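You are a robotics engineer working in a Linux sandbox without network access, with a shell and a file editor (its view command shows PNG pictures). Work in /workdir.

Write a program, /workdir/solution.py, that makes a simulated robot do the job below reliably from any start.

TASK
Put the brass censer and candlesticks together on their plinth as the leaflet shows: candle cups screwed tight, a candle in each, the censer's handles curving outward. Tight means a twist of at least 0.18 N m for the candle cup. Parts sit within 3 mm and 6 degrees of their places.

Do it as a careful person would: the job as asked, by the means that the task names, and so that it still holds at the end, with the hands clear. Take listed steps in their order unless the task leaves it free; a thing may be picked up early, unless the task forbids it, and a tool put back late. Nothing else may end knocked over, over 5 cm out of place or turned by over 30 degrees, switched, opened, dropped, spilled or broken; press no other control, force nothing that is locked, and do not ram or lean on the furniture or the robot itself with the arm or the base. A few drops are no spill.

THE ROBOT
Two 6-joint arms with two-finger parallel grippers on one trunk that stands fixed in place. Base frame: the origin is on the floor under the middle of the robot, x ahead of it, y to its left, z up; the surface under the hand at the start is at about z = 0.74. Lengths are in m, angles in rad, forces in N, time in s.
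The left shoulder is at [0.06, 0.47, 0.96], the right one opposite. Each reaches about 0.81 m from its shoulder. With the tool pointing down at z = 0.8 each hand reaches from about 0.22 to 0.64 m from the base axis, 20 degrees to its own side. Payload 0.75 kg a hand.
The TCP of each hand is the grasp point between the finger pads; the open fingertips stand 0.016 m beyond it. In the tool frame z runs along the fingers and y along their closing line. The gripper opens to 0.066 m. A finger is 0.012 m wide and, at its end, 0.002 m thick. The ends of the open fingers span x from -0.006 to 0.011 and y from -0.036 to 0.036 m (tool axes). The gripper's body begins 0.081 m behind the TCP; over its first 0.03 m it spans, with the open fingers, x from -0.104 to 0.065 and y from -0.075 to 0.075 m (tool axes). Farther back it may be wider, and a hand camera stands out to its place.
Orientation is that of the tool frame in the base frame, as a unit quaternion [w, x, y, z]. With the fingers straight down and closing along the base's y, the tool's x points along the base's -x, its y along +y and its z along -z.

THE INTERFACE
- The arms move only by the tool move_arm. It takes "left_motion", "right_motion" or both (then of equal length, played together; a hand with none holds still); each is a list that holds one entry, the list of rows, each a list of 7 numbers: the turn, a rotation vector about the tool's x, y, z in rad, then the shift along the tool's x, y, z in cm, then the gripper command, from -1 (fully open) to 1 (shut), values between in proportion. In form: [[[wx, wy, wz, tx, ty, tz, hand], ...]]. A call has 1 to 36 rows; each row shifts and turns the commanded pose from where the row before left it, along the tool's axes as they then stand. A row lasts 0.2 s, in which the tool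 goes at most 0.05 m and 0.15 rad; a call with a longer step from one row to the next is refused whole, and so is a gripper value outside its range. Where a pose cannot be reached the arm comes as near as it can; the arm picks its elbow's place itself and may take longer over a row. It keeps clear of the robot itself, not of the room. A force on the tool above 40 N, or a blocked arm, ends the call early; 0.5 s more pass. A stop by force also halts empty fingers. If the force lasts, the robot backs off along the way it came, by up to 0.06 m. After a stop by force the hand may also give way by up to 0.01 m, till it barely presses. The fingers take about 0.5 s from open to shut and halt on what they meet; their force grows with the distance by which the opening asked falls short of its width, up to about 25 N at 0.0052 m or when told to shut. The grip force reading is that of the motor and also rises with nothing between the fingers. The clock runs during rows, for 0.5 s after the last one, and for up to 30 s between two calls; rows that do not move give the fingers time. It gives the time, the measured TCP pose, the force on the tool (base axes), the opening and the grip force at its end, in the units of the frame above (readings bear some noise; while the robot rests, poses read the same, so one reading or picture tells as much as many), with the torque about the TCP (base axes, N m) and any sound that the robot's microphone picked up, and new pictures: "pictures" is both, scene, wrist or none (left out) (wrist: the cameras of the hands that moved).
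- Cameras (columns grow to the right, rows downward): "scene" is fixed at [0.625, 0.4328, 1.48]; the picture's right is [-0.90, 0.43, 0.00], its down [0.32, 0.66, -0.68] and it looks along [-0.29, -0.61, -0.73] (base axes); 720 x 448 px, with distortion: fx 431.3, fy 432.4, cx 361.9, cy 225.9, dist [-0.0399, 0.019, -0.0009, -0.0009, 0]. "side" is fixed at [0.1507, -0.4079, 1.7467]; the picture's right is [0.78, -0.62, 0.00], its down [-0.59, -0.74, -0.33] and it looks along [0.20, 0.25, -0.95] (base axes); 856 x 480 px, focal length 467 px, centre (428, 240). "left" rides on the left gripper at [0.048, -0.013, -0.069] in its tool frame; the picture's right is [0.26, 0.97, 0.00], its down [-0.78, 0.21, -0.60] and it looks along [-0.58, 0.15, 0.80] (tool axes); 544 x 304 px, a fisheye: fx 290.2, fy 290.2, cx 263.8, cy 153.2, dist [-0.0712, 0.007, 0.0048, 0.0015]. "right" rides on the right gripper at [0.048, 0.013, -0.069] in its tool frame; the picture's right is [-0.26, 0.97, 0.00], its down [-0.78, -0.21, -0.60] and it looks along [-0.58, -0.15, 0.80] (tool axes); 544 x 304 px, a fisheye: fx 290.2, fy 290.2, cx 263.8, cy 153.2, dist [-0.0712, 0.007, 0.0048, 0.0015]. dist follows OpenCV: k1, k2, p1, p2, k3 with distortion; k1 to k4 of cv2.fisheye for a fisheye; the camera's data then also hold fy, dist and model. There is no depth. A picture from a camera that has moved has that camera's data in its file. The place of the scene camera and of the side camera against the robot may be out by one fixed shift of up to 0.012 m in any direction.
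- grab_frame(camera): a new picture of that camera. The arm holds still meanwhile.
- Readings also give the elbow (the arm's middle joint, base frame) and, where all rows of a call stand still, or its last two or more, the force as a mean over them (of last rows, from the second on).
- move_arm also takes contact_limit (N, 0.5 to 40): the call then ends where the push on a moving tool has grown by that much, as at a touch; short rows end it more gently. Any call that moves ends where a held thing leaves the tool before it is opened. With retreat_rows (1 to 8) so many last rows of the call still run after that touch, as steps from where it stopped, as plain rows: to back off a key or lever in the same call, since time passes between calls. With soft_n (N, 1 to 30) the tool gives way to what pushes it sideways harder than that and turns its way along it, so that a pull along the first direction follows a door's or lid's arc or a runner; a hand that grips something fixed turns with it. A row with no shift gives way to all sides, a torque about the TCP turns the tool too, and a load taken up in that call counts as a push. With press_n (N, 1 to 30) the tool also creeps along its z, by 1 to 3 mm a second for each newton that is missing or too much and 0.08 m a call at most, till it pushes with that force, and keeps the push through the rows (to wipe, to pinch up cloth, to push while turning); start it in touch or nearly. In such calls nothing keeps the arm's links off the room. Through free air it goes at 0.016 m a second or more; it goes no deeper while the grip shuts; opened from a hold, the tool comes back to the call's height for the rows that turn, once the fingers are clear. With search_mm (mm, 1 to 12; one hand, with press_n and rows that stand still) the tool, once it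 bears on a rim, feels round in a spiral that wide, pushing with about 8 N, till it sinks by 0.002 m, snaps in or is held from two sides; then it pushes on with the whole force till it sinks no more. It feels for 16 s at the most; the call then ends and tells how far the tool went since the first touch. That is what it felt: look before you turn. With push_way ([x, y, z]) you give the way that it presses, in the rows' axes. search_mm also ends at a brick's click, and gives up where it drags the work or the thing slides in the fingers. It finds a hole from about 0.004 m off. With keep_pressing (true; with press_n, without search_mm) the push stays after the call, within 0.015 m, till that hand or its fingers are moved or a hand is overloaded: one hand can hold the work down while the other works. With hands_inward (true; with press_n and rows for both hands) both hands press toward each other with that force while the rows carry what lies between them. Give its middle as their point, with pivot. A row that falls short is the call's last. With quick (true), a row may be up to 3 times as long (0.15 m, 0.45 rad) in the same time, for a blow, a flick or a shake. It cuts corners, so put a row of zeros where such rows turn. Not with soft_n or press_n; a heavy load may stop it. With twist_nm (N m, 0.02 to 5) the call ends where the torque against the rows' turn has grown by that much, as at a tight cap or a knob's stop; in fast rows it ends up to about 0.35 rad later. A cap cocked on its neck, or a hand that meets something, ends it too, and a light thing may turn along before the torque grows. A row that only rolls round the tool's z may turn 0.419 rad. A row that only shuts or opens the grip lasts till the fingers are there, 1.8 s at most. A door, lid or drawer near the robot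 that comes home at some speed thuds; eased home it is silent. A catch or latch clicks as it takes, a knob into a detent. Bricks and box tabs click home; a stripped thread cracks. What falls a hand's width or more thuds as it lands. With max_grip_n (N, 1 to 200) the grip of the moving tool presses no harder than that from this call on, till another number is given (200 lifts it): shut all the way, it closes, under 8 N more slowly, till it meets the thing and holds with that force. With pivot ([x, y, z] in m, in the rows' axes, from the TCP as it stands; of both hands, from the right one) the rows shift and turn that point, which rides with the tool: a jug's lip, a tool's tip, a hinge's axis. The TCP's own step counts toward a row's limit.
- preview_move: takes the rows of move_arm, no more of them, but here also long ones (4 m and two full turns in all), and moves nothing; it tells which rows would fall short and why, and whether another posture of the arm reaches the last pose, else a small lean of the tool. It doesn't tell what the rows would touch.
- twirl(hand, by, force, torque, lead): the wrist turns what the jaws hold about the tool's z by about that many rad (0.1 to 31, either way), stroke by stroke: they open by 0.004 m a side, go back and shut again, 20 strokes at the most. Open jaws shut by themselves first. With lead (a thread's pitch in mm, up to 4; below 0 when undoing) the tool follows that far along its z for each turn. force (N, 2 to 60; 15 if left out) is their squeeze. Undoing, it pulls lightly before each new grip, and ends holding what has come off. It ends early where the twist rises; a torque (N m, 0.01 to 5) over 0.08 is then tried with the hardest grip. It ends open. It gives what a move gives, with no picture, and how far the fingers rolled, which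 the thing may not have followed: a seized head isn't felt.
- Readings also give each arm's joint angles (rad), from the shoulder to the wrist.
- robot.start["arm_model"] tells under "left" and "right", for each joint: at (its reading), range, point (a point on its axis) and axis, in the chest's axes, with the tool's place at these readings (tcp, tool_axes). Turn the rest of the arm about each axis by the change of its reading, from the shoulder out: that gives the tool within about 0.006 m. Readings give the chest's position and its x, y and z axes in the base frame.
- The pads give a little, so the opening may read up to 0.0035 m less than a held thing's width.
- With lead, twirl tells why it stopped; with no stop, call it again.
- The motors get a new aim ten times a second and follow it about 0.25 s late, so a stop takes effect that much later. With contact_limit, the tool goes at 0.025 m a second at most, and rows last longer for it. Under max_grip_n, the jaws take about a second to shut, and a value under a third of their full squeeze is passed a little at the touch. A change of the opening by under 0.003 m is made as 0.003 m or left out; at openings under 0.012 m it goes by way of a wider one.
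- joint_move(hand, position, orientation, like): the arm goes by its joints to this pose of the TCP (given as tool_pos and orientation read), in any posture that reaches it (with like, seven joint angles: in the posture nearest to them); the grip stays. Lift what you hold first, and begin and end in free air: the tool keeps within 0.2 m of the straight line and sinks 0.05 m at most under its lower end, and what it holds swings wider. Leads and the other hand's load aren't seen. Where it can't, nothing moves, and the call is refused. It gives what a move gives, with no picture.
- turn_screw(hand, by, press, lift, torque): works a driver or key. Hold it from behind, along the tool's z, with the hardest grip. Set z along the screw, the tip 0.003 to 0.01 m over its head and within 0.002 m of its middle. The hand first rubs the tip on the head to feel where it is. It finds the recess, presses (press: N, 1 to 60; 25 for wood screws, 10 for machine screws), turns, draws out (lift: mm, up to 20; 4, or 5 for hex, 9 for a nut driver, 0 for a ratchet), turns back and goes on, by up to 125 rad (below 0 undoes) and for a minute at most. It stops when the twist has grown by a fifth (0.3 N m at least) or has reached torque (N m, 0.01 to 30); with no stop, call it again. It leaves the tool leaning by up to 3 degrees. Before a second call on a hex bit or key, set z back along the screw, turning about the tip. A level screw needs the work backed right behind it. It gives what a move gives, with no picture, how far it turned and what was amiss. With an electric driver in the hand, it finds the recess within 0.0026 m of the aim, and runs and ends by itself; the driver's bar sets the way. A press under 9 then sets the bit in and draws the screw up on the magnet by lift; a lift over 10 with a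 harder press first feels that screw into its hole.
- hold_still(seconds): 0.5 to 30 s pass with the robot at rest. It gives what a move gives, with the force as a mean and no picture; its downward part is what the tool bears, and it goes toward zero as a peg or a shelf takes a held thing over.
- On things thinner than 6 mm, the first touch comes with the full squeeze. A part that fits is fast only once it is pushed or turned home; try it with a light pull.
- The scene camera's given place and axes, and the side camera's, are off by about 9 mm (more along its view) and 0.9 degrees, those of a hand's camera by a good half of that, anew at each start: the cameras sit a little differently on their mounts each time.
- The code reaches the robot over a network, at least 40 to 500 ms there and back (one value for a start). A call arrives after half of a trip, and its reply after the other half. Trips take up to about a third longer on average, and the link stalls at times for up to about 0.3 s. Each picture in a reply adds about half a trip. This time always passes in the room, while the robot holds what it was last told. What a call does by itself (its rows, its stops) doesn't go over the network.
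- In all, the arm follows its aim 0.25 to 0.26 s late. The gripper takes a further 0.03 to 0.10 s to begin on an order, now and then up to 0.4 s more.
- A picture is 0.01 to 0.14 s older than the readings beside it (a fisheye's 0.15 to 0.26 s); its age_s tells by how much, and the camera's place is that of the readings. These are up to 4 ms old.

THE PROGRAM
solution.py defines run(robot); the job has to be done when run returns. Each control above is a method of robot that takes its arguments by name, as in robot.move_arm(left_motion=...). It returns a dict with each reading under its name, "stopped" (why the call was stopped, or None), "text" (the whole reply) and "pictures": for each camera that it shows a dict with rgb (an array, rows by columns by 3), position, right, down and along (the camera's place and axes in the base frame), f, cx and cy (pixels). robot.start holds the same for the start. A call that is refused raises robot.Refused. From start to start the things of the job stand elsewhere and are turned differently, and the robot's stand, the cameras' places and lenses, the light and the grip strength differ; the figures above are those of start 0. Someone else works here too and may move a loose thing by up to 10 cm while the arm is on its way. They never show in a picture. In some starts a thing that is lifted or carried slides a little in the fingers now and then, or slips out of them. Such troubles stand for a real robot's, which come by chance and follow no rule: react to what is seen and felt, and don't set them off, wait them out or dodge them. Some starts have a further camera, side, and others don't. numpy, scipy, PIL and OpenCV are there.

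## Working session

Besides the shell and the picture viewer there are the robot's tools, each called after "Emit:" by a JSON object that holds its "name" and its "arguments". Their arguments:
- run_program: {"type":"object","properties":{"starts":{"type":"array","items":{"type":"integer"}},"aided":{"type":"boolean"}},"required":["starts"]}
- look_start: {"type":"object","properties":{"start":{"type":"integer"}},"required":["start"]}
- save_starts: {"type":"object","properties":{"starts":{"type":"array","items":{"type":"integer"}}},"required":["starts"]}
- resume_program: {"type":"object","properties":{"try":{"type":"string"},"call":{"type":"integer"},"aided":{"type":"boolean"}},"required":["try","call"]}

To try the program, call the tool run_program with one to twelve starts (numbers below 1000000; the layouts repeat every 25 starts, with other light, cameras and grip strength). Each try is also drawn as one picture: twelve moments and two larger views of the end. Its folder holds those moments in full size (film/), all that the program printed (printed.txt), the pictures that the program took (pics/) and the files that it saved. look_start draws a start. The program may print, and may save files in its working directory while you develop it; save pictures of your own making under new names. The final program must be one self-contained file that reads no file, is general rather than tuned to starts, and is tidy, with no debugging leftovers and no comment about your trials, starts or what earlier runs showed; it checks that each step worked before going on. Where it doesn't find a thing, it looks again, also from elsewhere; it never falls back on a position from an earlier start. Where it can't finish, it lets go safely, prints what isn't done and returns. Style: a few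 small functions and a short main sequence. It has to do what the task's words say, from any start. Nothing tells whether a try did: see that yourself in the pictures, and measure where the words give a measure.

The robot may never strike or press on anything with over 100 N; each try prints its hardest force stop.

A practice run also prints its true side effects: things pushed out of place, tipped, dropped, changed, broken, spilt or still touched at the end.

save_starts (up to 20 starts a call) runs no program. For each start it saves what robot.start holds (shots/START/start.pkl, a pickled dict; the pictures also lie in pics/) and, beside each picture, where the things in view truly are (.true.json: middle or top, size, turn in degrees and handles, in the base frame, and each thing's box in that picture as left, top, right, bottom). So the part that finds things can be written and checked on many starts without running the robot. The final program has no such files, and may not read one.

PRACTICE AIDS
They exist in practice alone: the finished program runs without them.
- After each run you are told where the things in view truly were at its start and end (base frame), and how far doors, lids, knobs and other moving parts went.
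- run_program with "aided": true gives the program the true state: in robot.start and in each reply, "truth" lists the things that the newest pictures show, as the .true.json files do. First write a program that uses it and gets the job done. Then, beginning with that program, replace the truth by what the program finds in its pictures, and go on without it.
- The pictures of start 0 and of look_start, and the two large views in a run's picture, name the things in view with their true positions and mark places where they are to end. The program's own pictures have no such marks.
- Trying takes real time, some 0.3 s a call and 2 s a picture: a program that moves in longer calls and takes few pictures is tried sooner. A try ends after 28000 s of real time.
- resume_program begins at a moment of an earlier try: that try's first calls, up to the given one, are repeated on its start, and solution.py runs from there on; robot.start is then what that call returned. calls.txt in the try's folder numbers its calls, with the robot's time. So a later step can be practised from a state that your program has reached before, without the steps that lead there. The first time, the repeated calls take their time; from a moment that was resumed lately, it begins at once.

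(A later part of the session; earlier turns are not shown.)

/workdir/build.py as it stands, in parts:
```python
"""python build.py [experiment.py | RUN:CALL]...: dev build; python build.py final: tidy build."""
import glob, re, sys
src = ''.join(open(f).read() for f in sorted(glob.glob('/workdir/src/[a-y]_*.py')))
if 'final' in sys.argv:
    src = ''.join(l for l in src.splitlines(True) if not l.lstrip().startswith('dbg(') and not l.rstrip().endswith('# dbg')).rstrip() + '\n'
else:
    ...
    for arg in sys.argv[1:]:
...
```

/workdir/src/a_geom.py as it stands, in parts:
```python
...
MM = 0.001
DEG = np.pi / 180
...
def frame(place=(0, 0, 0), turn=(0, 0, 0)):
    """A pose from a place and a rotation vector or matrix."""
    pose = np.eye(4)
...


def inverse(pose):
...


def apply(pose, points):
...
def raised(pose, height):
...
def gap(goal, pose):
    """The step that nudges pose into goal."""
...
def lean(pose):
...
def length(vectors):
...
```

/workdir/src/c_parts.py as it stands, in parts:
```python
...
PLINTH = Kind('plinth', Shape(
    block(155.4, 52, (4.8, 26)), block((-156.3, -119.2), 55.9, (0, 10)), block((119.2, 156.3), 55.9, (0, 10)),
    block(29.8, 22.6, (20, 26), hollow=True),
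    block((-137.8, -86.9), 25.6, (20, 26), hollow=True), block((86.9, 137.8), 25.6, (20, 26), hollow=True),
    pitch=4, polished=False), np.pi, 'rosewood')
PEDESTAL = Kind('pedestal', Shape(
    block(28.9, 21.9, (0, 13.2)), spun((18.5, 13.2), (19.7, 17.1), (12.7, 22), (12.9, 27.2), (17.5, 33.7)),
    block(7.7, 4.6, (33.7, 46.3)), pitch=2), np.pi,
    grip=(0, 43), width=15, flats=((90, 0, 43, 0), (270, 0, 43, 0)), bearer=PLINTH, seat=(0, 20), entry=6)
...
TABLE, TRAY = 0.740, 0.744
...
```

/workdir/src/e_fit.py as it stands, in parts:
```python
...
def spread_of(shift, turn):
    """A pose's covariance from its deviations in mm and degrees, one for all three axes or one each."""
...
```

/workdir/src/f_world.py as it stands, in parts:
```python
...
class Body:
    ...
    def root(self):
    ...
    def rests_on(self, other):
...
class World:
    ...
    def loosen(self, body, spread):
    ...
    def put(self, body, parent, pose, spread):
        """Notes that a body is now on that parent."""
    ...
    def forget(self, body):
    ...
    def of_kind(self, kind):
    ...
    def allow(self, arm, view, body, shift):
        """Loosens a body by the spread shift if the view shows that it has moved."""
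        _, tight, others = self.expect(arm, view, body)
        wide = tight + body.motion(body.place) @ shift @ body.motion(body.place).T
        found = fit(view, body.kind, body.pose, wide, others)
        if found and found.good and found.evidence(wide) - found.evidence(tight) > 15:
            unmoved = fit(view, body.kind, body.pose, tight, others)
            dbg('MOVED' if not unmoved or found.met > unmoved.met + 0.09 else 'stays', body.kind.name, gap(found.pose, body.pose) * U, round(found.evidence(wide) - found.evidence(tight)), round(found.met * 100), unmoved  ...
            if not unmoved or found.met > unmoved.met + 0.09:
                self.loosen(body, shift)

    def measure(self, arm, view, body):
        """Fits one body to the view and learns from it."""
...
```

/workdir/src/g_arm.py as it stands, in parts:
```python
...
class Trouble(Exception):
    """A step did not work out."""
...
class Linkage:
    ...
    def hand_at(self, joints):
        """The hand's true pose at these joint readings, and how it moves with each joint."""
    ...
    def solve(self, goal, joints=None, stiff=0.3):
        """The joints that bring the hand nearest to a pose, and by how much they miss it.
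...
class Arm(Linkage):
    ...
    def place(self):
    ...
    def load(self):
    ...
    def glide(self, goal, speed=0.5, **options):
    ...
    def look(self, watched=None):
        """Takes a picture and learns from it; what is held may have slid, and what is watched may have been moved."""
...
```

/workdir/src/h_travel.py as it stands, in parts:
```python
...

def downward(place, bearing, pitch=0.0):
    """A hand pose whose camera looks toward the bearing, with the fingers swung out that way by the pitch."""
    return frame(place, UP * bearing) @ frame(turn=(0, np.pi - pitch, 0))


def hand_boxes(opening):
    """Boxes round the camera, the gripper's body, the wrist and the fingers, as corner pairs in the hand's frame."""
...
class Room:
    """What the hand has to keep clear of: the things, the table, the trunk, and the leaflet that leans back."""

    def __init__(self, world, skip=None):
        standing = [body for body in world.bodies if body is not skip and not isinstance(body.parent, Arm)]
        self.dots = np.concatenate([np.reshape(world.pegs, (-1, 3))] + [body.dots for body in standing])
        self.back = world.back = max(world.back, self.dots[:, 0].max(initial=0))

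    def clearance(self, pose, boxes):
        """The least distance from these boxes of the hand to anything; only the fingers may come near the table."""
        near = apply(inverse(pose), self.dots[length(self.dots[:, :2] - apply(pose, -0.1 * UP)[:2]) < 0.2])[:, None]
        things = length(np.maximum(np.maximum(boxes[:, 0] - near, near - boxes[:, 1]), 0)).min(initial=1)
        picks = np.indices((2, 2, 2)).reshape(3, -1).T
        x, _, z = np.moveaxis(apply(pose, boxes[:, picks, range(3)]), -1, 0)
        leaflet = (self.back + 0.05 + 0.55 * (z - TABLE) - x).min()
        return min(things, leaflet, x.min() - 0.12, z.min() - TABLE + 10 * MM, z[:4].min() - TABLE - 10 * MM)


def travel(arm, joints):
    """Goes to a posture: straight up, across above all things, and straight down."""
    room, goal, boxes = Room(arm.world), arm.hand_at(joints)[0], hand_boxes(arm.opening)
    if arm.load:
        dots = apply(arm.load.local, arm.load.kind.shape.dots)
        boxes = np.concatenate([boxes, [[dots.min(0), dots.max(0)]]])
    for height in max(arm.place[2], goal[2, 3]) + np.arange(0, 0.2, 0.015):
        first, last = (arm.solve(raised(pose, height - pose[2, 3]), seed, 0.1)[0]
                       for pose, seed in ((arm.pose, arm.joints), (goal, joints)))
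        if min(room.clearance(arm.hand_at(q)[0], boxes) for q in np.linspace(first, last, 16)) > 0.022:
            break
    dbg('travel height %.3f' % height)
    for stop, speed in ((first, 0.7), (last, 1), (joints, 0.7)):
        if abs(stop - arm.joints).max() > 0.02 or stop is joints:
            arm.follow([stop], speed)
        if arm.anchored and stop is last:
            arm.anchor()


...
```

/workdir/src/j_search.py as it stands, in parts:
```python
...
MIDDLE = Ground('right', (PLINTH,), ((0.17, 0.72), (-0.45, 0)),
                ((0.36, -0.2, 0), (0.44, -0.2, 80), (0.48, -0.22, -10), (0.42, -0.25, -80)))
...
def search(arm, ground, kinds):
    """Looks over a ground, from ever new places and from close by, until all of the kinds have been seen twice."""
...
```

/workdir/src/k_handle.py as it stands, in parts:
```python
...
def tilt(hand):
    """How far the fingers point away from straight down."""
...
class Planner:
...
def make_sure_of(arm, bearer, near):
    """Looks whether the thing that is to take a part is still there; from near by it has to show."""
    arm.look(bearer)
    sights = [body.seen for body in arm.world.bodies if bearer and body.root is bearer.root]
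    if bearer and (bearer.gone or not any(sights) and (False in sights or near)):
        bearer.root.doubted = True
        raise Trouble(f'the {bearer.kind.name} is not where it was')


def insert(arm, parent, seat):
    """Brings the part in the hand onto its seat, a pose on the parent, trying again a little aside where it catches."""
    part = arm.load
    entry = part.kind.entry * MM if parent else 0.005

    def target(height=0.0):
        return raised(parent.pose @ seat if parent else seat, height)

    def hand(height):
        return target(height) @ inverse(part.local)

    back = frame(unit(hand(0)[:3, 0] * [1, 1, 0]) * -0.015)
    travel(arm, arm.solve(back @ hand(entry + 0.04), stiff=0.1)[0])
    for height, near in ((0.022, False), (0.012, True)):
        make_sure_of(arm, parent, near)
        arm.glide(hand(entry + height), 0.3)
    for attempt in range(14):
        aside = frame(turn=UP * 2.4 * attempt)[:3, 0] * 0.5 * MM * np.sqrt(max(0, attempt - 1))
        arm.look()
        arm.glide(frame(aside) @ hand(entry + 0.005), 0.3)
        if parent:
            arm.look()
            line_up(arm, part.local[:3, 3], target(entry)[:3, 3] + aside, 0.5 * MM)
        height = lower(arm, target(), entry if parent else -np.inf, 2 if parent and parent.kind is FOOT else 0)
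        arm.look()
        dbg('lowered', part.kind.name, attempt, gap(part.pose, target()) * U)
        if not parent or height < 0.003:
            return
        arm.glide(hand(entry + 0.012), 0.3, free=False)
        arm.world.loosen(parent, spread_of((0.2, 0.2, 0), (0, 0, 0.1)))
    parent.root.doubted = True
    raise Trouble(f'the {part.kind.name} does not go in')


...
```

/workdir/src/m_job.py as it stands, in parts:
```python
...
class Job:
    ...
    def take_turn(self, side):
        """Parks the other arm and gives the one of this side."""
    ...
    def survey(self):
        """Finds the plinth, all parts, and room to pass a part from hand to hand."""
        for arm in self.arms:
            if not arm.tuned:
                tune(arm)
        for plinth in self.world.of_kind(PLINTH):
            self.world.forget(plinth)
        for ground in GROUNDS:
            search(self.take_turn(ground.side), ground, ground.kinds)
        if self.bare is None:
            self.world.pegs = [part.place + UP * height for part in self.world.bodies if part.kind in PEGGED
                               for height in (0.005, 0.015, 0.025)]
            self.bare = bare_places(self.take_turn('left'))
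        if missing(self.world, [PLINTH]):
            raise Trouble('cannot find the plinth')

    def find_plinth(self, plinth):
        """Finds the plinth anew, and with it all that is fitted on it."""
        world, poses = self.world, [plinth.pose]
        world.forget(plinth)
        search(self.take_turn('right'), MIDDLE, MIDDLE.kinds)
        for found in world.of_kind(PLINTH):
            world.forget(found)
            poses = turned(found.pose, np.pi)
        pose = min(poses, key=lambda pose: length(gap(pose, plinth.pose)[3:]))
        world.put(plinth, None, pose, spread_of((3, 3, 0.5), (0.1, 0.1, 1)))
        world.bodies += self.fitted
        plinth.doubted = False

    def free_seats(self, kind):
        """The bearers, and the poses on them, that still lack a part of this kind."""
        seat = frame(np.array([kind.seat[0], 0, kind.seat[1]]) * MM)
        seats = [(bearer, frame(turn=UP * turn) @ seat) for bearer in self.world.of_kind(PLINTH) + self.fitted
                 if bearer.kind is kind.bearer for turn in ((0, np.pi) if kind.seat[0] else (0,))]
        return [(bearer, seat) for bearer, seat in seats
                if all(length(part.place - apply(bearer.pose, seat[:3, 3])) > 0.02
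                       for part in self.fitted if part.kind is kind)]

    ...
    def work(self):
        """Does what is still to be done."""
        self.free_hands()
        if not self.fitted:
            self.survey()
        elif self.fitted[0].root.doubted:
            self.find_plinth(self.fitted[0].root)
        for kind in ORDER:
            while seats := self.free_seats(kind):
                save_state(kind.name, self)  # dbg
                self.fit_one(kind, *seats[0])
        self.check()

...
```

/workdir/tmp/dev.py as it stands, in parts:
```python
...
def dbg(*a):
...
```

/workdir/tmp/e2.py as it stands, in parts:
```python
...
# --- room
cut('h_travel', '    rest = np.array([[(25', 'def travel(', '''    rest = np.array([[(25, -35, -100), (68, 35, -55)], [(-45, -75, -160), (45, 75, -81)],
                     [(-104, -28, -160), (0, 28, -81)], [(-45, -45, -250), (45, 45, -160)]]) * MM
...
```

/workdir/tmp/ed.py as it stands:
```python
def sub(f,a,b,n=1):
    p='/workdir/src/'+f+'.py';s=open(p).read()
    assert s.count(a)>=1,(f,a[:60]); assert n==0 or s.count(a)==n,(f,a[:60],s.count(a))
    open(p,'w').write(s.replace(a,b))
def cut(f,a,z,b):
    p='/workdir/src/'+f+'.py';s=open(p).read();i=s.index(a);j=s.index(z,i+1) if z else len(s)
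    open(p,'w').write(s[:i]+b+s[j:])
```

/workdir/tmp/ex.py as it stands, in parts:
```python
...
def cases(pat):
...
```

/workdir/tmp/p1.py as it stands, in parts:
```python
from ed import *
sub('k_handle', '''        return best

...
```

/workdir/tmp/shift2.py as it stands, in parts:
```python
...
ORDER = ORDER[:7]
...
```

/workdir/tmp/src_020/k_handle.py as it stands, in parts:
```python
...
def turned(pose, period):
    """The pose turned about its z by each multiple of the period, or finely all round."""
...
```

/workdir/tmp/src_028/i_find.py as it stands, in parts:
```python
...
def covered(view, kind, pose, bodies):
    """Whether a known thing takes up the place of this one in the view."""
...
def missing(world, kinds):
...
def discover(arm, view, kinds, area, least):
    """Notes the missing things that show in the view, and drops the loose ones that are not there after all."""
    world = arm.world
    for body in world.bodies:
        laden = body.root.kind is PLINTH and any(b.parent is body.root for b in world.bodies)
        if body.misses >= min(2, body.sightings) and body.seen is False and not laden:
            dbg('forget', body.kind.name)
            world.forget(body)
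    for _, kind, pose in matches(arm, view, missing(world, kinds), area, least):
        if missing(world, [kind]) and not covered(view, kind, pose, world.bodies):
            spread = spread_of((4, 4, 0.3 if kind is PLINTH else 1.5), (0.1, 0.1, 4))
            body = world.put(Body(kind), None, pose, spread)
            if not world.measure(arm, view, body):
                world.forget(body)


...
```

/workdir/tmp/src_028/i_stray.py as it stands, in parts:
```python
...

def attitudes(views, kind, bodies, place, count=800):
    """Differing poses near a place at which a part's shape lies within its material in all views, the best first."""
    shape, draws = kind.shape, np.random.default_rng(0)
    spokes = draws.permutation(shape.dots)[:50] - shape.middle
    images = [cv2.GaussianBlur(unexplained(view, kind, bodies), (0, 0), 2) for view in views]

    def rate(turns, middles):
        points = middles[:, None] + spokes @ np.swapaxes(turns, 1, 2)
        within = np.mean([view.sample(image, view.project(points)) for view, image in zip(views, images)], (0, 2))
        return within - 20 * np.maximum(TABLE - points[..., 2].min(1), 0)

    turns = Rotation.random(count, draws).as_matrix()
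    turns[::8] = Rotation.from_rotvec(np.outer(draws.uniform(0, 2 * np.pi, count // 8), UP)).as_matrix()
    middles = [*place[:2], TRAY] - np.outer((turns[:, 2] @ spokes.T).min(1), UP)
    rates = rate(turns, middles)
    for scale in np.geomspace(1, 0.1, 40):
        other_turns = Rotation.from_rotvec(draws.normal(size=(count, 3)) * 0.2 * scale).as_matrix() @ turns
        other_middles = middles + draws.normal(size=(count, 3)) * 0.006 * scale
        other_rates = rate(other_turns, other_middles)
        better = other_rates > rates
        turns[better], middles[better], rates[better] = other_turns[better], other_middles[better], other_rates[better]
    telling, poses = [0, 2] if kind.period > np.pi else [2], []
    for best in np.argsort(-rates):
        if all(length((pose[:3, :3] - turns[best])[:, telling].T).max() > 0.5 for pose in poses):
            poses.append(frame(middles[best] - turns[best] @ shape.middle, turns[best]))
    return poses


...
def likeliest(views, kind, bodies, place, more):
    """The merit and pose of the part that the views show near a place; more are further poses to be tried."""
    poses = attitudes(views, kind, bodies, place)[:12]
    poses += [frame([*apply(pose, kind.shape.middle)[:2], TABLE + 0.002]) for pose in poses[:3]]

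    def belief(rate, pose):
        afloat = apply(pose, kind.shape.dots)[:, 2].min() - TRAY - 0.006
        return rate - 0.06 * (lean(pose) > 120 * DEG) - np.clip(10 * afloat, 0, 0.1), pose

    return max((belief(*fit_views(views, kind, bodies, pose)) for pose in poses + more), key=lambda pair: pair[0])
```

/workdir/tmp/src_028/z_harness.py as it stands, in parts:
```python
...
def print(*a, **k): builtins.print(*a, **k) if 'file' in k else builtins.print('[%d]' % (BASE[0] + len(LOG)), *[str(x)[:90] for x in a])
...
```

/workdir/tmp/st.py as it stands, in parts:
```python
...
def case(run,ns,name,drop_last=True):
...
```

```bash
cd /workdir; cat > tmp/stand.py <<'E'
exec(open('/workdir/tmp/dev.py').read())
import re
def standgap(pose,boxes):
    picks=np.indices((2,2,2)).reshape(3,-1).T
    c=apply(pose,boxes[:,picks,range(3)])
    x,y,z=np.moveaxis(c,-1,0)
    corner=np.maximum(x-.173,z-.832).min(1)
    edge=np.c_[np.full(200,.173),np.linspace(-.6,.6,200),np.full(200,.832)]
    near=apply(inverse(pose),edge)[:,None]
    e=length(np.maximum(np.maximum(boxes[:,0]-near,near-boxes[:,1]),0)).min(0)
    return np.minimum(corner,e)
for run in sorted(glob.glob('/workdir/runs/0[23]*/dbg.txt')):
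    t=open(run).read(); d=run[:-8]
    ns=[int(m) for m in re.findall(r'\[(\d+)\] ASTRAY',t)]
    if not ns: continue
    start,LOG=pickle.load(open(d+'/log.pkl','rb'))
    for n in ns:
        name,kw,r=LOG[n-1]
        side='left' if 'left_motion' in kw else 'right'
        w,*xyz=r[side+'_orientation']; p=frame(r[side+'_tool_pos'],Rotation.from_quat([*xyz,w]).as_matrix())
        print(d[-12:],n,side,p[:3,3],'tilt %.0f'%(tilt(p)/DEG),'gap',(standgap(p,hand_boxes(r[side+'_gripper_width']))[:4]*1000).round(0), '| ',[l for l in r['text'].split('\n') if 'short' in l or 'clear' in l or 'near' in l][:1])
E
python tmp/stand.py
```

```text
020_start109 93 left [0.51 0.07 0.97] tilt 10 gap [260. 241. 292. 290.] |  []
020_start113 520 right [0.32 0.04 0.99] tilt 6 gap [202. 227. 234. 307.] |  []
020_start115 1038 left [ 0.29 -0.06  0.98] tilt 4 gap [196. 221. 225. 301.] |  []
/024_start12 675 right [ 0.23 -0.48  0.85] tilt 2 gap [ 74.  98.  94. 175.] |  ["right hand out of reach, approached as far as the arm can: row 4 (row 4: the arm would meet the robot's body; short by 0.003 m and 0.087 rad)"]
/024_start12 677 right [ 0.22 -0.48  0.85] tilt 3 gap [ 75.  98.  94. 176.] |  ["right hand out of reach, approached as far as the arm can: row 5 (row 5: the arm would meet the robot's body; short by 0.003 m and 0.052 rad)"]
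/024_start12 680 right [ 0.22 -0.48  0.85] tilt 2 gap [ 74.  98.  95. 176.] |  ["right hand out of reach, approached as far as the arm can: row 4 (row 4: the arm would meet the robot's body; short by 0.002 m and 0.052 rad)"]
/024_start12 682 right [ 0.22 -0.48  0.85] tilt 2 gap [ 75.  99.  96. 177.] |  ["right hand out of reach, approached as far as the arm can: row 7 (row 7: the arm would meet the robot's body; short by 0.002 m and 0.052 rad)"]
/024_start12 685 right [ 0.22 -0.49  0.85] tilt 2 gap [ 75.  98.  96. 177.] |  ["right hand out of reach, approached as far as the arm can: row 6 (row 6: the arm would meet the robot's body; short by 0.002 m and 0.07 rad)"]
/024_start12 688 right [ 0.22 -0.48  0.85] tilt 2 gap [ 74.  98.  97. 177.] |  []
/024_start12 864 right [ 0.18 -0.61  0.85] tilt 2 gap [ 69.  95.  97. 175.] |  ["right hand out of reach, approached as far as the arm can: row 7 (row 7: the arm would meet the robot's body; short by 0.004 m and 0.105 rad)"]
/024_start12 866 right [ 0.18 -0.61  0.85] tilt 2 gap [ 70.  95.  98. 175.] |  ["right hand out of reach, approached as far as the arm can: row 4 (row 4: the arm would meet the robot's body; short by 0.002 m and 0.052 rad)"]
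/024_start12 873 right [ 0.23 -0.48  0.85] tilt 2 gap [ 74.  97.  94. 175.] |  ["right hand out of reach, approached as far as the arm can: row 4 (row 4: the arm would meet the robot's body; short by 0.003 m and 0.07 rad)"]
/024_start12 875 right [ 0.22 -0.48  0.85] tilt 2 gap [ 74.  97.  94. 175.] |  ["right hand out of reach, approached as far as the arm can: row 5 (row 5: the arm would meet the robot's body; short by 0.002 m and 0.052 rad)"]
/024_start12 878 right [ 0.22 -0.48  0.85] tilt 2 gap [ 73.  96.  93. 174.] |  ["right hand out of reach, approached as far as the arm can: row 4 (row 4: the arm would meet the robot's body; short by 0.002 m and 0.052 rad)"]
/024_start12 880 right [ 0.22 -0.48  0.85] tilt 2 gap [ 74.  97.  94. 175.] |  ["right hand out of reach, approached as far as the arm can: row 7 (row 7: the arm would meet the robot's body; short by 0.002 m and 0.052 rad)"]
/024_start12 883 right [ 0.22 -0.48  0.85] tilt 2 gap [ 74.  97.  94. 175.] |  ["right hand out of reach, approached as far as the arm can: row 7 (row 7: the arm would meet the robot's body; short by 0.002 m and 0.07 rad)"]
/024_start12 886 right [ 0.22 -0.48  0.85] tilt 2 gap [ 73.  96.  94. 175.] |  []
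/024_start12 911 right [ 0.2  -0.56  0.85] tilt 3 gap [ 68.  94.  97. 173.] |  ["right hand out of reach, approached as far as the arm can: row 6 (row 6: the arm would meet the robot's body; short by 0.003 m and 0.07 rad)"]
/024_start12 913 right [ 0.2  -0.57  0.85] tilt 3 gap [ 69.  95.  99. 175.] |  ["right hand out of reach, approached as far as the arm can: row 5 (row 5: the arm would meet the robot's body; short by 0.002 m and 0.052 rad)"]
/024_start12 1079 right [ 0.18 -0.61  0.85] tilt 3 gap [ 69.  94.  97. 174.] |  ["right hand out of reach, approached as far as the arm can: row 7 (row 7: the arm would meet the robot's body; short by 0.005 m and 0.122 rad)"]
/024_start12 1081 right [ 0.18 -0.61  0.85] tilt 3 gap [ 69.  94.  97. 174.] |  ["right hand out of reach, approached as far as the arm can: row 4 (row 4: the arm would meet the robot's body; short by 0.003 m and 0.052 rad)"]
/024_start12 1088 right [ 0.23 -0.48  0.85] tilt 2 gap [ 74.  97.  94. 175.] |  ["right hand out of reach, approached as far as the arm can: row 4 (row 4: the arm would meet the robot's body; short by 0.003 m and 0.087 rad)"]
/024_start12 1090 right [ 0.22 -0.48  0.85] tilt 2 gap [ 74.  97.  94. 175.] |  ["right hand out of reach, approached as far as the arm can: row 5 (row 5: the arm would meet the robot's body; short by 0.002 m and 0.052 rad)"]
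/024_start12 1093 right [ 0.22 -0.48  0.85] tilt 2 gap [ 74.  97.  94. 175.] |  ["right hand out of reach, approached as far as the arm can: row 4 (row 4: the arm would meet the robot's body; short by 0.002 m and 0.052 rad)"]
/024_start12 1095 right [ 0.22 -0.48  0.85] tilt 2 gap [ 74.  98.  94. 175.] |  ["right hand out of reach, approached as far as the arm can: row 7 (row 7: the arm would meet the robot's body; short by 0.002 m and 0.052 rad)"]
/024_start12 1098 right [ 0.22 -0.48  0.85] tilt 2 gap [ 74.  97.  94. 175.] |  ["right hand out of reach, approached as far as the arm can: row 6 (row 6: the arm would meet the robot's body; short by 0.002 m and 0.052 rad)"]
/024_start12 1101 right [ 0.22 -0.47  0.85] tilt 2 gap [ 73.  97.  95. 176.] |  []
s/024_start5 614 right [0.27 0.06 0.81] tilt 39 gap [ 0.  8. 43. 71.] |  ["right hand out of reach, approached as far as the arm can: row 4 (row 4: the arm would meet the robot's body; short by 0.003 m and 0.0 rad)"]
s/024_start5 622 right [0.27 0.07 0.81] tilt 38 gap [ 0. 11. 50. 67.] |  ["right hand out of reach, approached as far as the arm can: row 1 (row 1: the arm would meet the robot's body; short by 0.003 m and 0.0 rad)"]
s/024_start5 625 right [0.27 0.07 0.8 ] tilt 38 gap [ 0.  9. 48. 66.] |  ["right hand out of reach, approached as far as the arm can: row 1 (row 1: the arm would meet the robot's body; short by 0.008 m and 0.017 rad)"]
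s/024_start5 630 right [0.28 0.07 0.8 ] tilt 39 gap [ 0.  9. 50. 65.] |  ["right hand out of reach, approached as far as the arm can: row 1 (row 1: the arm would meet the robot's body; short by 0.005 m and 0.017 rad)"]
027_start128 891 left [0.35 0.05 0.8 ] tilt 75 gap [62. -2. 33. -8.] |  ["left hand out of reach, approached as far as the arm can: row 4 (row 4: the arm would meet the robot's body; short by 0.006 m and 0.0 rad)"]
027_start129 1836 right [0.33 0.05 0.99] tilt 9 gap [197. 222. 232. 303.] |  []
027_start130 1691 right [ 0.11 -0.27  1.02] tilt 76 gap [224. 158. 106. 180.] |  []
027_start130 1694 right [ 0.11 -0.28  1.02] tilt 77 gap [225. 158. 106. 179.] |  ["right hand out of reach, approached as far as the arm can: row 6 (row 6: the arm would meet the robot's body; short by 0.004 m and 0.0 rad)"]
027_start130 1697 right [ 0.11 -0.28  1.03] tilt 78 gap [225. 158. 106. 178.] |  ["right hand out of reach, approached as far as the arm can: row 7 (row 7: the arm would meet the robot's body; short by 0.005 m and 0.017 rad)"]
027_start130 1746 right [ 0.11 -0.27  1.02] tilt 77 gap [225. 159. 107. 180.] |  []
027_start130 1752 right [ 0.1  -0.28  1.22] tilt 79 gap [424. 358. 304. 376.] |  []
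029_start140 924 left [ 0.37 -0.04  0.91] tilt 5 gap [129. 150. 185. 228.] |  []
029_start143 1245 right [ 0.26 -0.09  1.22] tilt 34 gap [400. 409. 444. 489.] |  ['right hand out of reach, approached as far as the arm can: row 22 (row 22: joint 5 at its end (1 is at the shoulder); short by 0.011 m and 0.017 rad)']
029_start143 1292 right [ 0.25 -0.09  1.22] tilt 33 gap [396. 405. 439. 485.] |  ['right hand out of reach, approached as far as the arm can: row 22 (row 22: joint 5 at its end (1 is at the shoulder); short by 0.021 m and 0.017 rad)']
029_start143 1339 right [ 0.26 -0.1   1.23] tilt 36 gap [408. 416. 453. 495.] |  ['right hand out of reach, approached as far as the arm can: row 23 (row 23: joint 5 at its end (1 is at the shoulder); short by 0.019 m and 0.017 rad)']
029_start143 1386 right [ 0.24 -0.12  1.  ] tilt 39 gap [165. 199. 228. 261.] |  []
```

```bash
cd /workdir; cat > tmp/stand2.py <<'E'
exec(open('/workdir/tmp/stand.py').read().split('for run in')[0])
for run in sorted(glob.glob('/workdir/runs/0[23][05-9]*/log.pkl')+glob.glob('/workdir/runs/024_start5/log.pkl')):
    d=run[:-8]
    start,LOG=pickle.load(open(run,'rb')); last=-99
    for n,(name,kw,r) in enumerate(LOG,1):
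        if "robot's body" in r.get('text','') or "other arm" in r.get('text',''):
            side='left' if 'left_motion' in kw else 'right'
            w,*xyz=r[side+'_orientation']; p=frame(r[side+'_tool_pos'],Rotation.from_quat([*xyz,w]).as_matrix())
            if n-last>12: print(d[-12:],n,side,p[:3,3],'tilt %.0f'%(tilt(p)/DEG),'gap',(standgap(p,hand_boxes(r[side+'_gripper_width']))[:4]*1000).round(0), 'elbow',np.array(r[side+'_elbow']))
            last=n
E
python tmp/stand2.py
```

```text
s/024_start5 591 right [0.28 0.07 0.8 ] tilt 40 gap [-4.  7. 52. 56.] elbow [ 0.11 -0.19  1.08]
s/024_start5 612 right [0.27 0.06 0.81] tilt 39 gap [ 0.  9. 44. 71.] elbow [ 0.1 -0.2  1.1]
027_start128 891 left [0.35 0.05 0.8 ] tilt 75 gap [62. -2. 33. -8.] elbow [0.13 0.18 1.04]
027_start130 1694 right [ 0.11 -0.28  1.02] tilt 77 gap [225. 158. 106. 179.] elbow [ 0.03 -0.76  1.05]
027_start130 1749 right [ 0.11 -0.28  1.02] tilt 78 gap [225. 159. 105. 177.] elbow [ 0.02 -0.76  1.05]
029_start140 954 left [ 0.28 -0.14  0.77] tilt 27 gap [33.  0. 50. 50.] elbow [0.14 0.19 1.05]
029_start143 1234 right [ 0.24 -0.12  0.79] tilt 38 gap [31. -8. 38. 54.] elbow [ 0.15 -0.23  1.12]
029_start143 1281 right [ 0.24 -0.12  0.79] tilt 39 gap [31. -7. 38. 55.] elbow [ 0.15 -0.23  1.12]
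029_start143 1328 right [ 0.24 -0.12  0.79] tilt 39 gap [29. -9. 37. 54.] elbow [ 0.15 -0.22  1.12]
029_start143 1375 right [ 0.24 -0.12  0.79] tilt 39 gap [30. -8. 37. 54.] elbow [ 0.15 -0.23  1.12]
```

```bash
cd /workdir; grep -H "MOVED plinth\|MOVED .* rack" runs/0{20,26,27,28,29}*/dbg.txt | sed -E 's/ +/ /g; s/runs.//; s/.dbg.txt//' | cut -c1-120; echo; python - <<'E'
import glob,re
for f in sorted(glob.glob('/workdir/runs/02[05-9]*/dbg.txt')):
    for l in open(f):
        m=re.match(r'\[(\d+)\] lowered (.*?) (\d+) \[(.*)\]',l)
        if m:
            v=list(map(float,m[4].split()))
            if v[2]<-3: print(f[14:-8],m[1],m[2],v[:3])
E
ls runs/030_start143; tail -5 runs/030_start143/printed.txt
```

```text
028_start140:[716] MOVED plinth [ 5.77 11.84 0.14 0.03 -0.05 -8.44] 519 65 22
028_start143:[724] MOVED plinth [-2.71 -9.24 -0.41 -0.13 -0.05 7.48] 341 64 26
028_start143:[1236] MOVED plinth [-14.44 11.74 -0.91 0.04 0.15 0.17] 36 78 67
028_start156:[470] MOVED plinth [ 11.04 -10.12 -0.85 0.26 -0.07 13.67] 963 55 30
029_start140:[855] MOVED plinth [ 9.33 -2.33 1.09 -0.02 0.05 -8.31] 484 63 20
029_start143:[967] MOVED plinth [ 0.26 -12.26 1.06 -0.26 -0.22 7.21] 328 57 23

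020_start114 226 handle [-2.07, -2.24, -3.77]
026_start123 364 handle [-3.21, -0.95, -4.93]
027_start125 891 drip pan [0.17, 5.86, -11.06]
027_start125 990 drip pan [-3.91, 4.23, -11.1]
027_start127 309 handle [-0.38, -0.51, -3.04]
027_start128 962 drip pan [-4.64, 5.75, -8.55]
028_start140 741 stem [-1.3, -3.35, -5.46]
028_start140 861 stem [-3.31, -6.64, -5.33]
028_start140 908 stem [-2.51, -4.05, -4.29]
029_start140 887 stem [-3.53, -1.79, -9.34]
029_start143 600 handle [-0.39, -0.0, -3.99]
calls.txt
dbg.txt
film
film.png
log.pkl
pics
printed.txt
probes.pkl
solution.py
[9] real 47 s, cpu 1 s, calls 9
```

```bash
cd /workdir/tmp; cp -r ../src src_029; cat > p.py <<'E'
from ed import *
# 1 stand
sub('h_travel','''def downward(''','''STAND = (0.176, 0.836)  # the x and z of the front edge of the robot's stand


def downward(''')
sub('h_travel','''the things, the table, the trunk, and the leaflet that leans back."""''','''the things, the table, the robot, and the leaflet that leans back."""''')
sub('h_travel','''        return min(things, leaflet, x.min() - 0.12, z.min() - TABLE + 10 * MM, z[:4].min() - TABLE - 10 * MM)
''','''        ways = np.linspace(0, np.pi / 2, 31)[:, None, None]
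        stand = ((x - STAND[0]) * np.cos(ways) + (z - STAND[1]) * np.sin(ways)).min(2).max(0).min()
        return min(things, leaflet, stand, x.min() - 0.12, z.min() - TABLE + 10 * MM, z[:4].min() - TABLE - 10 * MM)
''')
cut('h_travel','''    for height in max(arm.place[2], goal''','''    for stop, speed''','''    ways = []
    for height in max(arm.place[2], goal[2, 3]) + np.arange(0, 0.2, 0.015):
        first, last = (arm.solve(raised(pose, height - pose[2, 3]), seed, 0.1)[0]
                       for pose, seed in ((arm.pose, arm.joints), (goal, joints)))
        clearance = min(room.clearance(arm.hand_at(q)[0], boxes) for q in np.linspace(first, last, 16))
        ways.append((clearance - 0.05 * height, first, last))
        if clearance > 0.022:
            break
    _, first, last = max(ways, key=lambda way: way[0])
    dbg('travel height %.3f' % height, 'took %.3f' % arm.hand_at(last)[0][2, 3], 'clear %.0f' % (clearance * 1000))
''')
# 2 work
cut('m_job','''        if not self.fitted:
            self.survey()''','''        for kind in ORDER:
            while''','''        if self.bare is None or missing(self.world, [PLINTH]):
            self.survey()
        for plinth in self.world.of_kind(PLINTH):
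            if plinth.doubted:
                self.find_plinth(plinth)
''')
sub('m_job','''        for plinth in self.world.of_kind(PLINTH):
            self.world.forget(plinth)
        for ground''','''        for ground''')
cut('m_job','''        """Finds the plinth anew''','''    def free_seats''','''        """Finds the plinth anew, and with it all that is on it."""
        world, poses = self.world, [plinth.pose]
        riders = [body for body in world.bodies if body.rests_on(plinth)]
        world.forget(plinth)
        try:
            search(self.take_turn('right'), MIDDLE, MIDDLE.kinds)
        finally:
            for found in world.of_kind(PLINTH):
                world.forget(found)
                poses, plinth.doubted = turned(found.pose, np.pi), False
            pose = min(poses, key=lambda pose: length(gap(pose, plinth.pose)[3:]))
            world.put(plinth, None, pose, spread_of((3, 3, 0.5), (0.1, 0.1, 1)))
            world.bodies += riders
        if plinth.doubted:
            raise Trouble('cannot find the plinth')

''')
sub('i_find','''        if missing(world, [kind]) and not covered(view, kind, pose, world.bodies):''','''        if missing(world, [kind]) and (kind is PLINTH or not covered(view, kind, pose, world.bodies)):''')
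# 2c floor
sub('i_stray','''def attitudes(''','''def floor_under(points, bodies):
    """The height of the table, or of the plinth's recesses, under each point."""
    level = np.full(points.shape[:-1], TABLE)
    for plinth in (body for body in bodies if body.kind is PLINTH):
        over = (abs(apply(inverse(plinth.pose), points)[..., :2]) < PLINTH.shape.high[:2] - 6 * MM).all(-1)
        level[over] += PEDESTAL.seat[1] * MM
    return level


def attitudes(''')
sub('i_stray','''np.maximum(TABLE - points[..., 2].min(1), 0)''','''np.maximum((floor_under(points, bodies) - points[..., 2]).max(1), 0)''')
sub('i_stray','''    middles = [*place[:2], TRAY] - np.outer(''','''    middles = [*place[:2], floor_under(place, bodies) + 0.004] - np.outer(''')
cut('i_stray','''    poses += [frame([*apply(pose, kind''','''    return max((belief''','''    middles = np.array([apply(pose, kind.shape.middle) for pose in poses[:3]])
    poses += [frame([x, y, z + 0.002]) for (x, y, _), z in zip(middles, floor_under(middles, bodies))]

    def belief(rate, pose):
        dots = apply(pose, kind.shape.dots)
        astray = abs((dots[:, 2] - floor_under(dots, bodies)).min() - 0.003) - 0.007
        return rate - 0.06 * (lean(pose) > 120 * DEG) - np.clip(10 * astray, 0, 0.1), pose

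''')
# 3 moved root
sub('f_world','''                self.loosen(body, shift)
''','''                self.loosen(body, shift)
                body.doubted = length(apply(found.pose, body.kind.shape.dots) - body.dots).max() > 6 * MM
''')
cut('k_handle','''    arm.look(bearer)
    sights''','''def insert''','''    root = bearer.root
    root.doubted = False
    arm.look(bearer)
    sights = [body.seen for body in arm.world.bodies if body.root is root]
    if root.doubted or bearer.gone or not any(sights) and (False in sights or near):
        root.doubted = True
        raise Trouble(f'the {bearer.kind.name} is not where it was')


''')
sub('k_handle','''        make_sure_of(arm, parent, near)
''','''        make_sure_of(arm, parent, near) if parent else arm.look()
''')
sub('k_handle','''        if not parent or height < 0.003:
            return
        arm.glide(hand(entry + 0.012), 0.3, free=False)
''','''        beside = part.place[2] < target(-0.006)[2, 3]
        if not parent or height < 0.003 and not beside:
            return
        arm.glide(hand(entry + 0.012), 0.3, free=False)
        if beside:
            break
''')
E
python p.py; cd ..; python build.py; sed -n '/def insert/,/^def release/p' src/k_handle.py; cat tmp/shift2.py; cat tmp/ex.py
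```

```text
2120 lines
def insert(arm, parent, seat):
    """Brings the part in the hand onto its seat, a pose on the parent, trying again a little aside where it catches."""
    part = arm.load
    entry = part.kind.entry * MM if parent else 0.005

    def target(height=0.0):
        return raised(parent.pose @ seat if parent else seat, height)

    def hand(height):
        return target(height) @ inverse(part.local)

    back = frame(unit(hand(0)[:3, 0] * [1, 1, 0]) * -0.015)
    travel(arm, arm.solve(back @ hand(entry + 0.04), stiff=0.1)[0])
    for height, near in ((0.022, False), (0.012, True)):
        make_sure_of(arm, parent, near) if parent else arm.look()
        arm.glide(hand(entry + height), 0.3)
    for attempt in range(14):
        aside = frame(turn=UP * 2.4 * attempt)[:3, 0] * 0.5 * MM * np.sqrt(max(0, attempt - 1))
        arm.look()
        arm.glide(frame(aside) @ hand(entry + 0.005), 0.3)
        if parent:
            arm.look()
            line_up(arm, part.local[:3, 3], target(entry)[:3, 3] + aside, 0.5 * MM)
        height = lower(arm, target(), entry if parent else -np.inf, 2 if parent and parent.kind is FOOT else 0)
        arm.look()
        dbg('lowered', part.kind.name, attempt, gap(part.pose, target()) * U)
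        beside = part.place[2] < target(-0.006)[2, 3]
        if not parent or height < 0.003 and not beside:
            return
        arm.glide(hand(entry + 0.012), 0.3, free=False)
        if beside:
            break
        arm.world.loosen(parent, spread_of((0.2, 0.2, 0), (0, 0, 0.1)))
    parent.root.doubted = True
    raise Trouble(f'the {part.kind.name} does not go in')


def release(arm, part, parent):
# practice only: a plinth believed elsewhere, and a part let go on the edge of its recess
ORDER = ORDER[:7]
SHIFTED = []
def dice(robot): return np.random.default_rng(int(abs(robot.start['left_tool_pos'][0] * 1e4) + abs(robot.start['right_tool_pos'][1] * 1e4)))
def shift(world, body, rng):
    others = np.concatenate([b.dots for b in world.bodies if b.root is not body and not isinstance(b.parent, Arm)])[:, :2]
    for _ in range(300):
        a = rng.uniform(0, 6.28); step = np.r_[rng.uniform(.03, .1) * np.array([np.cos(a), np.sin(a)]), 0, 0, 0, rng.uniform(-.4, .4)]
        pose = nudged(body.pose, step); dots = apply(pose, body.kind.shape.dots)[:, :2]
        if KDTree(others).query(dots)[0].min() > .02 and .25 < pose[0, 3] < .54 and pose[1, 3] > -.66:
            body.local = pose; dbg('PRACTICE SHIFT', body.kind.name, step * U); return
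_insert = insert
def insert(arm, parent, seat):
    rng = dice(arm.robot); rng.random(9)
    if parent and parent.root.kind is PLINTH and PLINTH not in SHIFTED and arm.load.kind is rng.choice(ORDER):
        SHIFTED.append(PLINTH); shift(arm.world, parent.root, rng)
    elif parent and arm.load.kind in (PEDESTAL, FOOT) and arm.load.kind not in SHIFTED and parent.kind is PLINTH:
        SHIFTED.append(arm.load.kind); seat = frame((0, .0028, .005)) @ seat; dbg('PRACTICE EDGE', arm.load.kind.name)
    _insert(arm, parent, seat)
Job.check = lambda self: None
# python ex.py [run:call]...: replays examine() offline for the 'examined' lines
from st import *
import re,os
def cases(pat):
    for f in sorted(glob.glob(f'/workdir/runs/{pat}*/dbg.txt')):
        run=os.path.dirname(f);ns=[int(x[-8:-4]) for x in sorted(glob.glob(run+'/look_*.pkl'))]
        for l in open(f):
            if m:=re.match(r'\[(\d+)\] examined (.*?) \[(.*?)\] merit (\d+) .*lean (\d+)',l):
                n=int(m[1]);yield os.path.basename(run),n,[x for x in ns if x<=n][-4:],m[2],np.r_[np.array(m[3].split(),float)*MM,TRAY+.01],m[4],m[5]
def one(c):
    run,n,ns,name,place,merit_,lean_=c;V,kind,B=case(run,ns,name)
    A=attitudes(V,kind,B,place)[:12];R=sorted([fit_views(V,kind,B,p) for p in A],key=lambda r:-r[0]);o=[]
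    for m,p in R:
        t='%d/%d°/%d'%(m*100,lean(p)/DEG,(apply(p,kind.shape.dots)[:,2].min()-TABLE)/MM)
        if all(abs(lean(p)-q)>.15 for _,q in o): o.append((t,lean(p)))
    return '%s:%d %s (%s/%s) '%(run.replace('start',''),n,name.split()[-1],merit_,lean_)+' '.join(t for t,_ in o[:4]),(V,kind,B,R)
if __name__=='__main__':
    from multiprocessing import Pool
    C=[c for pat in sys.argv[1:] for c in cases(pat.split(':')[0]) if ':' not in pat or c[1]==int(pat.split(':')[1])]
    def txt(c): return one(c)[0]
    for t in Pool(os.cpu_count()).imap(txt,C): print(t)
```

```bash
cd /workdir/tmp; cat > p.py <<'E'
from ed import *
sub('k_handle','''        make_sure_of(arm, parent, near) if parent else arm.look()
''','''        if parent:
            make_sure_of(arm, parent, near)
        else:
            arm.look()
''')
sub('m_job','''                poses, plinth.doubted = turned(found.pose, np.pi), False
''','''                poses = turned(found.pose, np.pi)
''')
sub('m_job','''        if plinth.doubted:
            raise Trouble('cannot find the plinth')

    def free_seats''','''        plinth.doubted = False

    def free_seats''')
E
python p.py; cd ..; python build.py; cat tmp/st.py | head -30; nproc; cat > tmp/ex2.py <<'E'
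from ex import *
def txt(c):
    run,n,ns,name,place,merit_,lean_=c;V,kind,B=case(run,ns,name)
    rate,p=likeliest(V,kind,B,place,[])
    return '%s:%d %s (%s/%s) -> %d/%d z%.0f'%(run.replace('start',''),n,name.split()[-1],merit_,lean_,rate*100,lean(p)/DEG,(apply(p,kind.shape.dots)[:,2].min()-TABLE)/MM)
if __name__=='__main__':
    from multiprocessing import Pool
    C=[c for pat in sys.argv[1:] for c in cases(pat)]
    for t in Pool(os.cpu_count()).imap(txt,C): print(t)
E
cd tmp; time python ex2.py 029 028_start14 027_start13 2>&1 | tail -60
```

```text
2122 lines
from lk import *
def case(run,ns,name,drop_last=True):
    run=sorted(glob.glob(f'/workdir/runs/{run}*'))[0];V=[]
    for n in ns:
        d,v,h,bs=load_look(f'{run}/look_{n:04d}.pkl');v.fingers=h;V.append(v)
        if n==ns[0]: B=bs
    return V,KINDS[name],B
def show(V,kind,B,pose,label=''):
    ims=[]
    for v in V:
        P=apply(pose,kind.shape.middle);c=v.project(P[None])[0];w=290*kind.shape.size*.6/length(P-v.eye);n=250;sc=n/2/w
        M=np.array([[sc,0,n/2-sc*c[0]],[0,sc,n/2-sc*c[1]]]);im=cv2.warpAffine(bgr(v.lens,'',1,.7),M,(n,n),flags=cv2.INTER_CUBIC)
        t=Trace(v,kind,pose,[v.fingers]+B)
        for q,r in zip(t.pixels@M[:,:2].T+M[:,2],t.rim): cv2.circle(im,(int(q[0]),int(q[1])),1,(0,255,0) if r else (255,160,0),-1)
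        cv2.putText(im,label,(3,14),0,.5,(0,255,255));ims.append(im)
    return ims
if __name__=='__main__':
  ims=[]
  for a in sys.argv[1:]:
    run,ns,name=a.split(':');V,kind,B=case(run,list(map(int,ns.split(','))),name)
    P=[patches(v,kind,B,((.17,.72),(-.78,.36))) for v in V];print([np.round(np.array(p)[:,:2]*1e3).tolist() if p else [] for p in P])
    t=time.time();A=attitudes(V,kind,B,P[0][0]);t1=time.time()
    R=[fit_views(V,kind,B,p) for p in A[:10]];print('t',t1-t,time.time()-t1)
    for (m,p),q in zip(R,A): print('  %.2f'%m,apply(p,kind.shape.middle)*1e3,p[:3,2],p[:3,0] if kind.period else '','low %.1f'%(apply(p,kind.shape.dots)[:,2].min()*1e3))
    m,p=max(R,key=lambda r:r[0]);ims+=show(V,kind,B,p,'%.2f'%m)
  mont(ims,6)
2
028_143:405 finial (79/0) -> 79/0 z1
028_143:489 foot (69/0) -> 70/0 z2
028_143:1293 stem (45/114) -> 41/65 z14
028_143:1311 stem (49/25) -> 36/74 z12
028_143:1330 stem (19/61) -> 25/15 z29
028_143:1353 stem (30/35) -> 24/54 z32
028_143:1371 stem (35/35) -> 31/45 z13
028_143:1392 stem (45/39) -> 30/94 z22
028_143:1411 stem (24/10) -> 28/9 z23
028_143:1428 stem (13/80) -> 19/112 z26
028_143:1447 stem (34/45) -> 35/44 z-1
028_143:1471 stem (41/56) -> 33/91 z10
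028_143:1489 stem (42/34) -> 28/85 z23
028_143:1507 stem (27/25) -> 29/52 z31
028_143:1524 stem (24/30) -> 26/41 z27
028_143:1543 stem (37/4) -> 37/48 z0
028_143:1592 stem (17/16) -> 21/6 z30
028_143:1611 stem (46/30) -> 28/85 z15
028_143:1631 stem (36/66) -> 31/42 z18
028_143:1651 stem (36/1) -> 37/0 z-2
028_143:1674 stem (26/12) -> 28/26 z23
028_143:1693 stem (25/120) -> 37/2 z25
028_143:1713 stem (40/131) -> 39/99 z17
028_143:1732 stem (41/26) -> 30/55 z13
028_143:1754 stem (24/156) -> 33/19 z25
028_143:1777 stem (25/15) -> 26/27 z20
028_143:1795 stem (46/41) -> 30/90 z24
028_143:1814 stem (36/103) -> 38/116 z16
028_143:1863 stem (40/61) -> 38/87 z24
028_143:1882 stem (47/28) -> 33/71 z23
028_143:1913 stem (48/38) -> 29/107 z26
028_143:1943 stem (31/146) -> 51/22 z26
028_143:1961 stem (46/15) -> 33/94 z16
028_143:1981 stem (32/14) -> 12/117 z16
028_143:2004 stem (30/34) -> 34/14 z22
028_143:2023 stem (49/7) -> 26/17 z19
028_144:921 lid (76/0) -> 76/0 z4
028_144:995 finial (74/2) -> 74/1 z2
028_144:1204 stem (74/0) -> 74/0 z3
028_145:325 lid (72/0) -> 72/0 z3
028_145:527 foot (67/0) -> 68/0 z2
028_145:733 stem (73/0) -> 73/0 z5
027_130:862 pan (74/18) -> 74/17 z4
027_130:1262 cup (71/62) -> 71/62 z6
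027_130:1664 candle (58/89) -> 58/89 z3
027_131:512 foot (74/0) -> 74/0 z-2
027_131:1570 candle (59/0) -> 53/1 z-0
027_132:215 bowl (70/1) -> 70/0 z4
027_132:253 bowl (70/39) -> 70/39 z2
027_132:874 pan (75/2) -> 75/2 z4
027_132:1266 cup (70/82) -> 70/82 z6
027_133:451 finial (40/44) -> 31/23 z23
027_133:469 finial (49/32) -> 39/30 z29
027_133:487 finial (47/25) -> 42/22 z31
027_133:509 finial (49/163) -> 36/162 z17
027_133:556 finial (48/28) -> 40/29 z27
027_133:593 finial (52/23) -> 40/22 z24
027_133:631 finial (53/15) -> 43/15 z25
027_133:670 finial (53/50) -> 42/51 z23
027_133:691 finial (56/156) -> 42/28 z23
real	3m36.749s
user	6m48.289s
sys	0m0.408s
```

```bash
cd /workdir; python build.py; cd tmp; time python ex2.py 029 2>&1 | tail -40
```

```text
2122 lines
029_135:267 pedestal (8/71) -> 8/70 z5
029_135:287 pedestal (13/109) -> 12/109 z-5
029_135:308 pedestal (55/9) -> 64/8 z19
029_140:252 pedestal (57/9) -> 65/9 z18
029_140:481 lid (71/1) -> 71/0 z1
029_140:923 stem (66/58) -> 53/59 z6
029_140:1223 stem (68/91) -> 68/90 z-0
029_143:259 pedestal (54/12) -> 69/9 z18
029_143:519 bowl (76/1) -> 76/0 z5
029_143:1105 stem (63/92) -> 63/91 z4
029_143:1143 stem (61/93) -> 60/92 z5
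029_143:1181 stem (61/92) -> 61/92 z3
029_143:1273 stem (71/93) -> 71/91 z-0
029_143:1320 stem (71/91) -> 71/91 z1
029_143:1367 stem (72/91) -> 72/91 z1
029_144:294 pedestal (11/3) -> 11/2 z1
029_144:315 pedestal (56/179) -> 67/0 z23
029_145:296 pedestal (55/9) -> 64/9 z19
029_156:254 pedestal (39/164) -> 65/8 z18
029_156:275 pedestal (27/104) -> 66/9 z19
029_156:296 pedestal (56/9) -> 64/9 z18
029_156:611 foot (68/0) -> 68/0 z2
029_156:1122 stem (75/1) -> 75/1 z3
real	1m5.256s
user	2m0.548s
sys	0m0.247s
```

```bash
cd /workdir; python build.py; cp -r src tmp/src_031; tail -3 solution.py
```

```text
2122 lines
    return load_state(open('/workdir/runs/%s/state_%04d.pkl' % RESUME, 'rb').read(), robot)

Arm.twist = property(lambda self: -self.read[:3, 2] @ self.reply[self.side + '_moment'])
```

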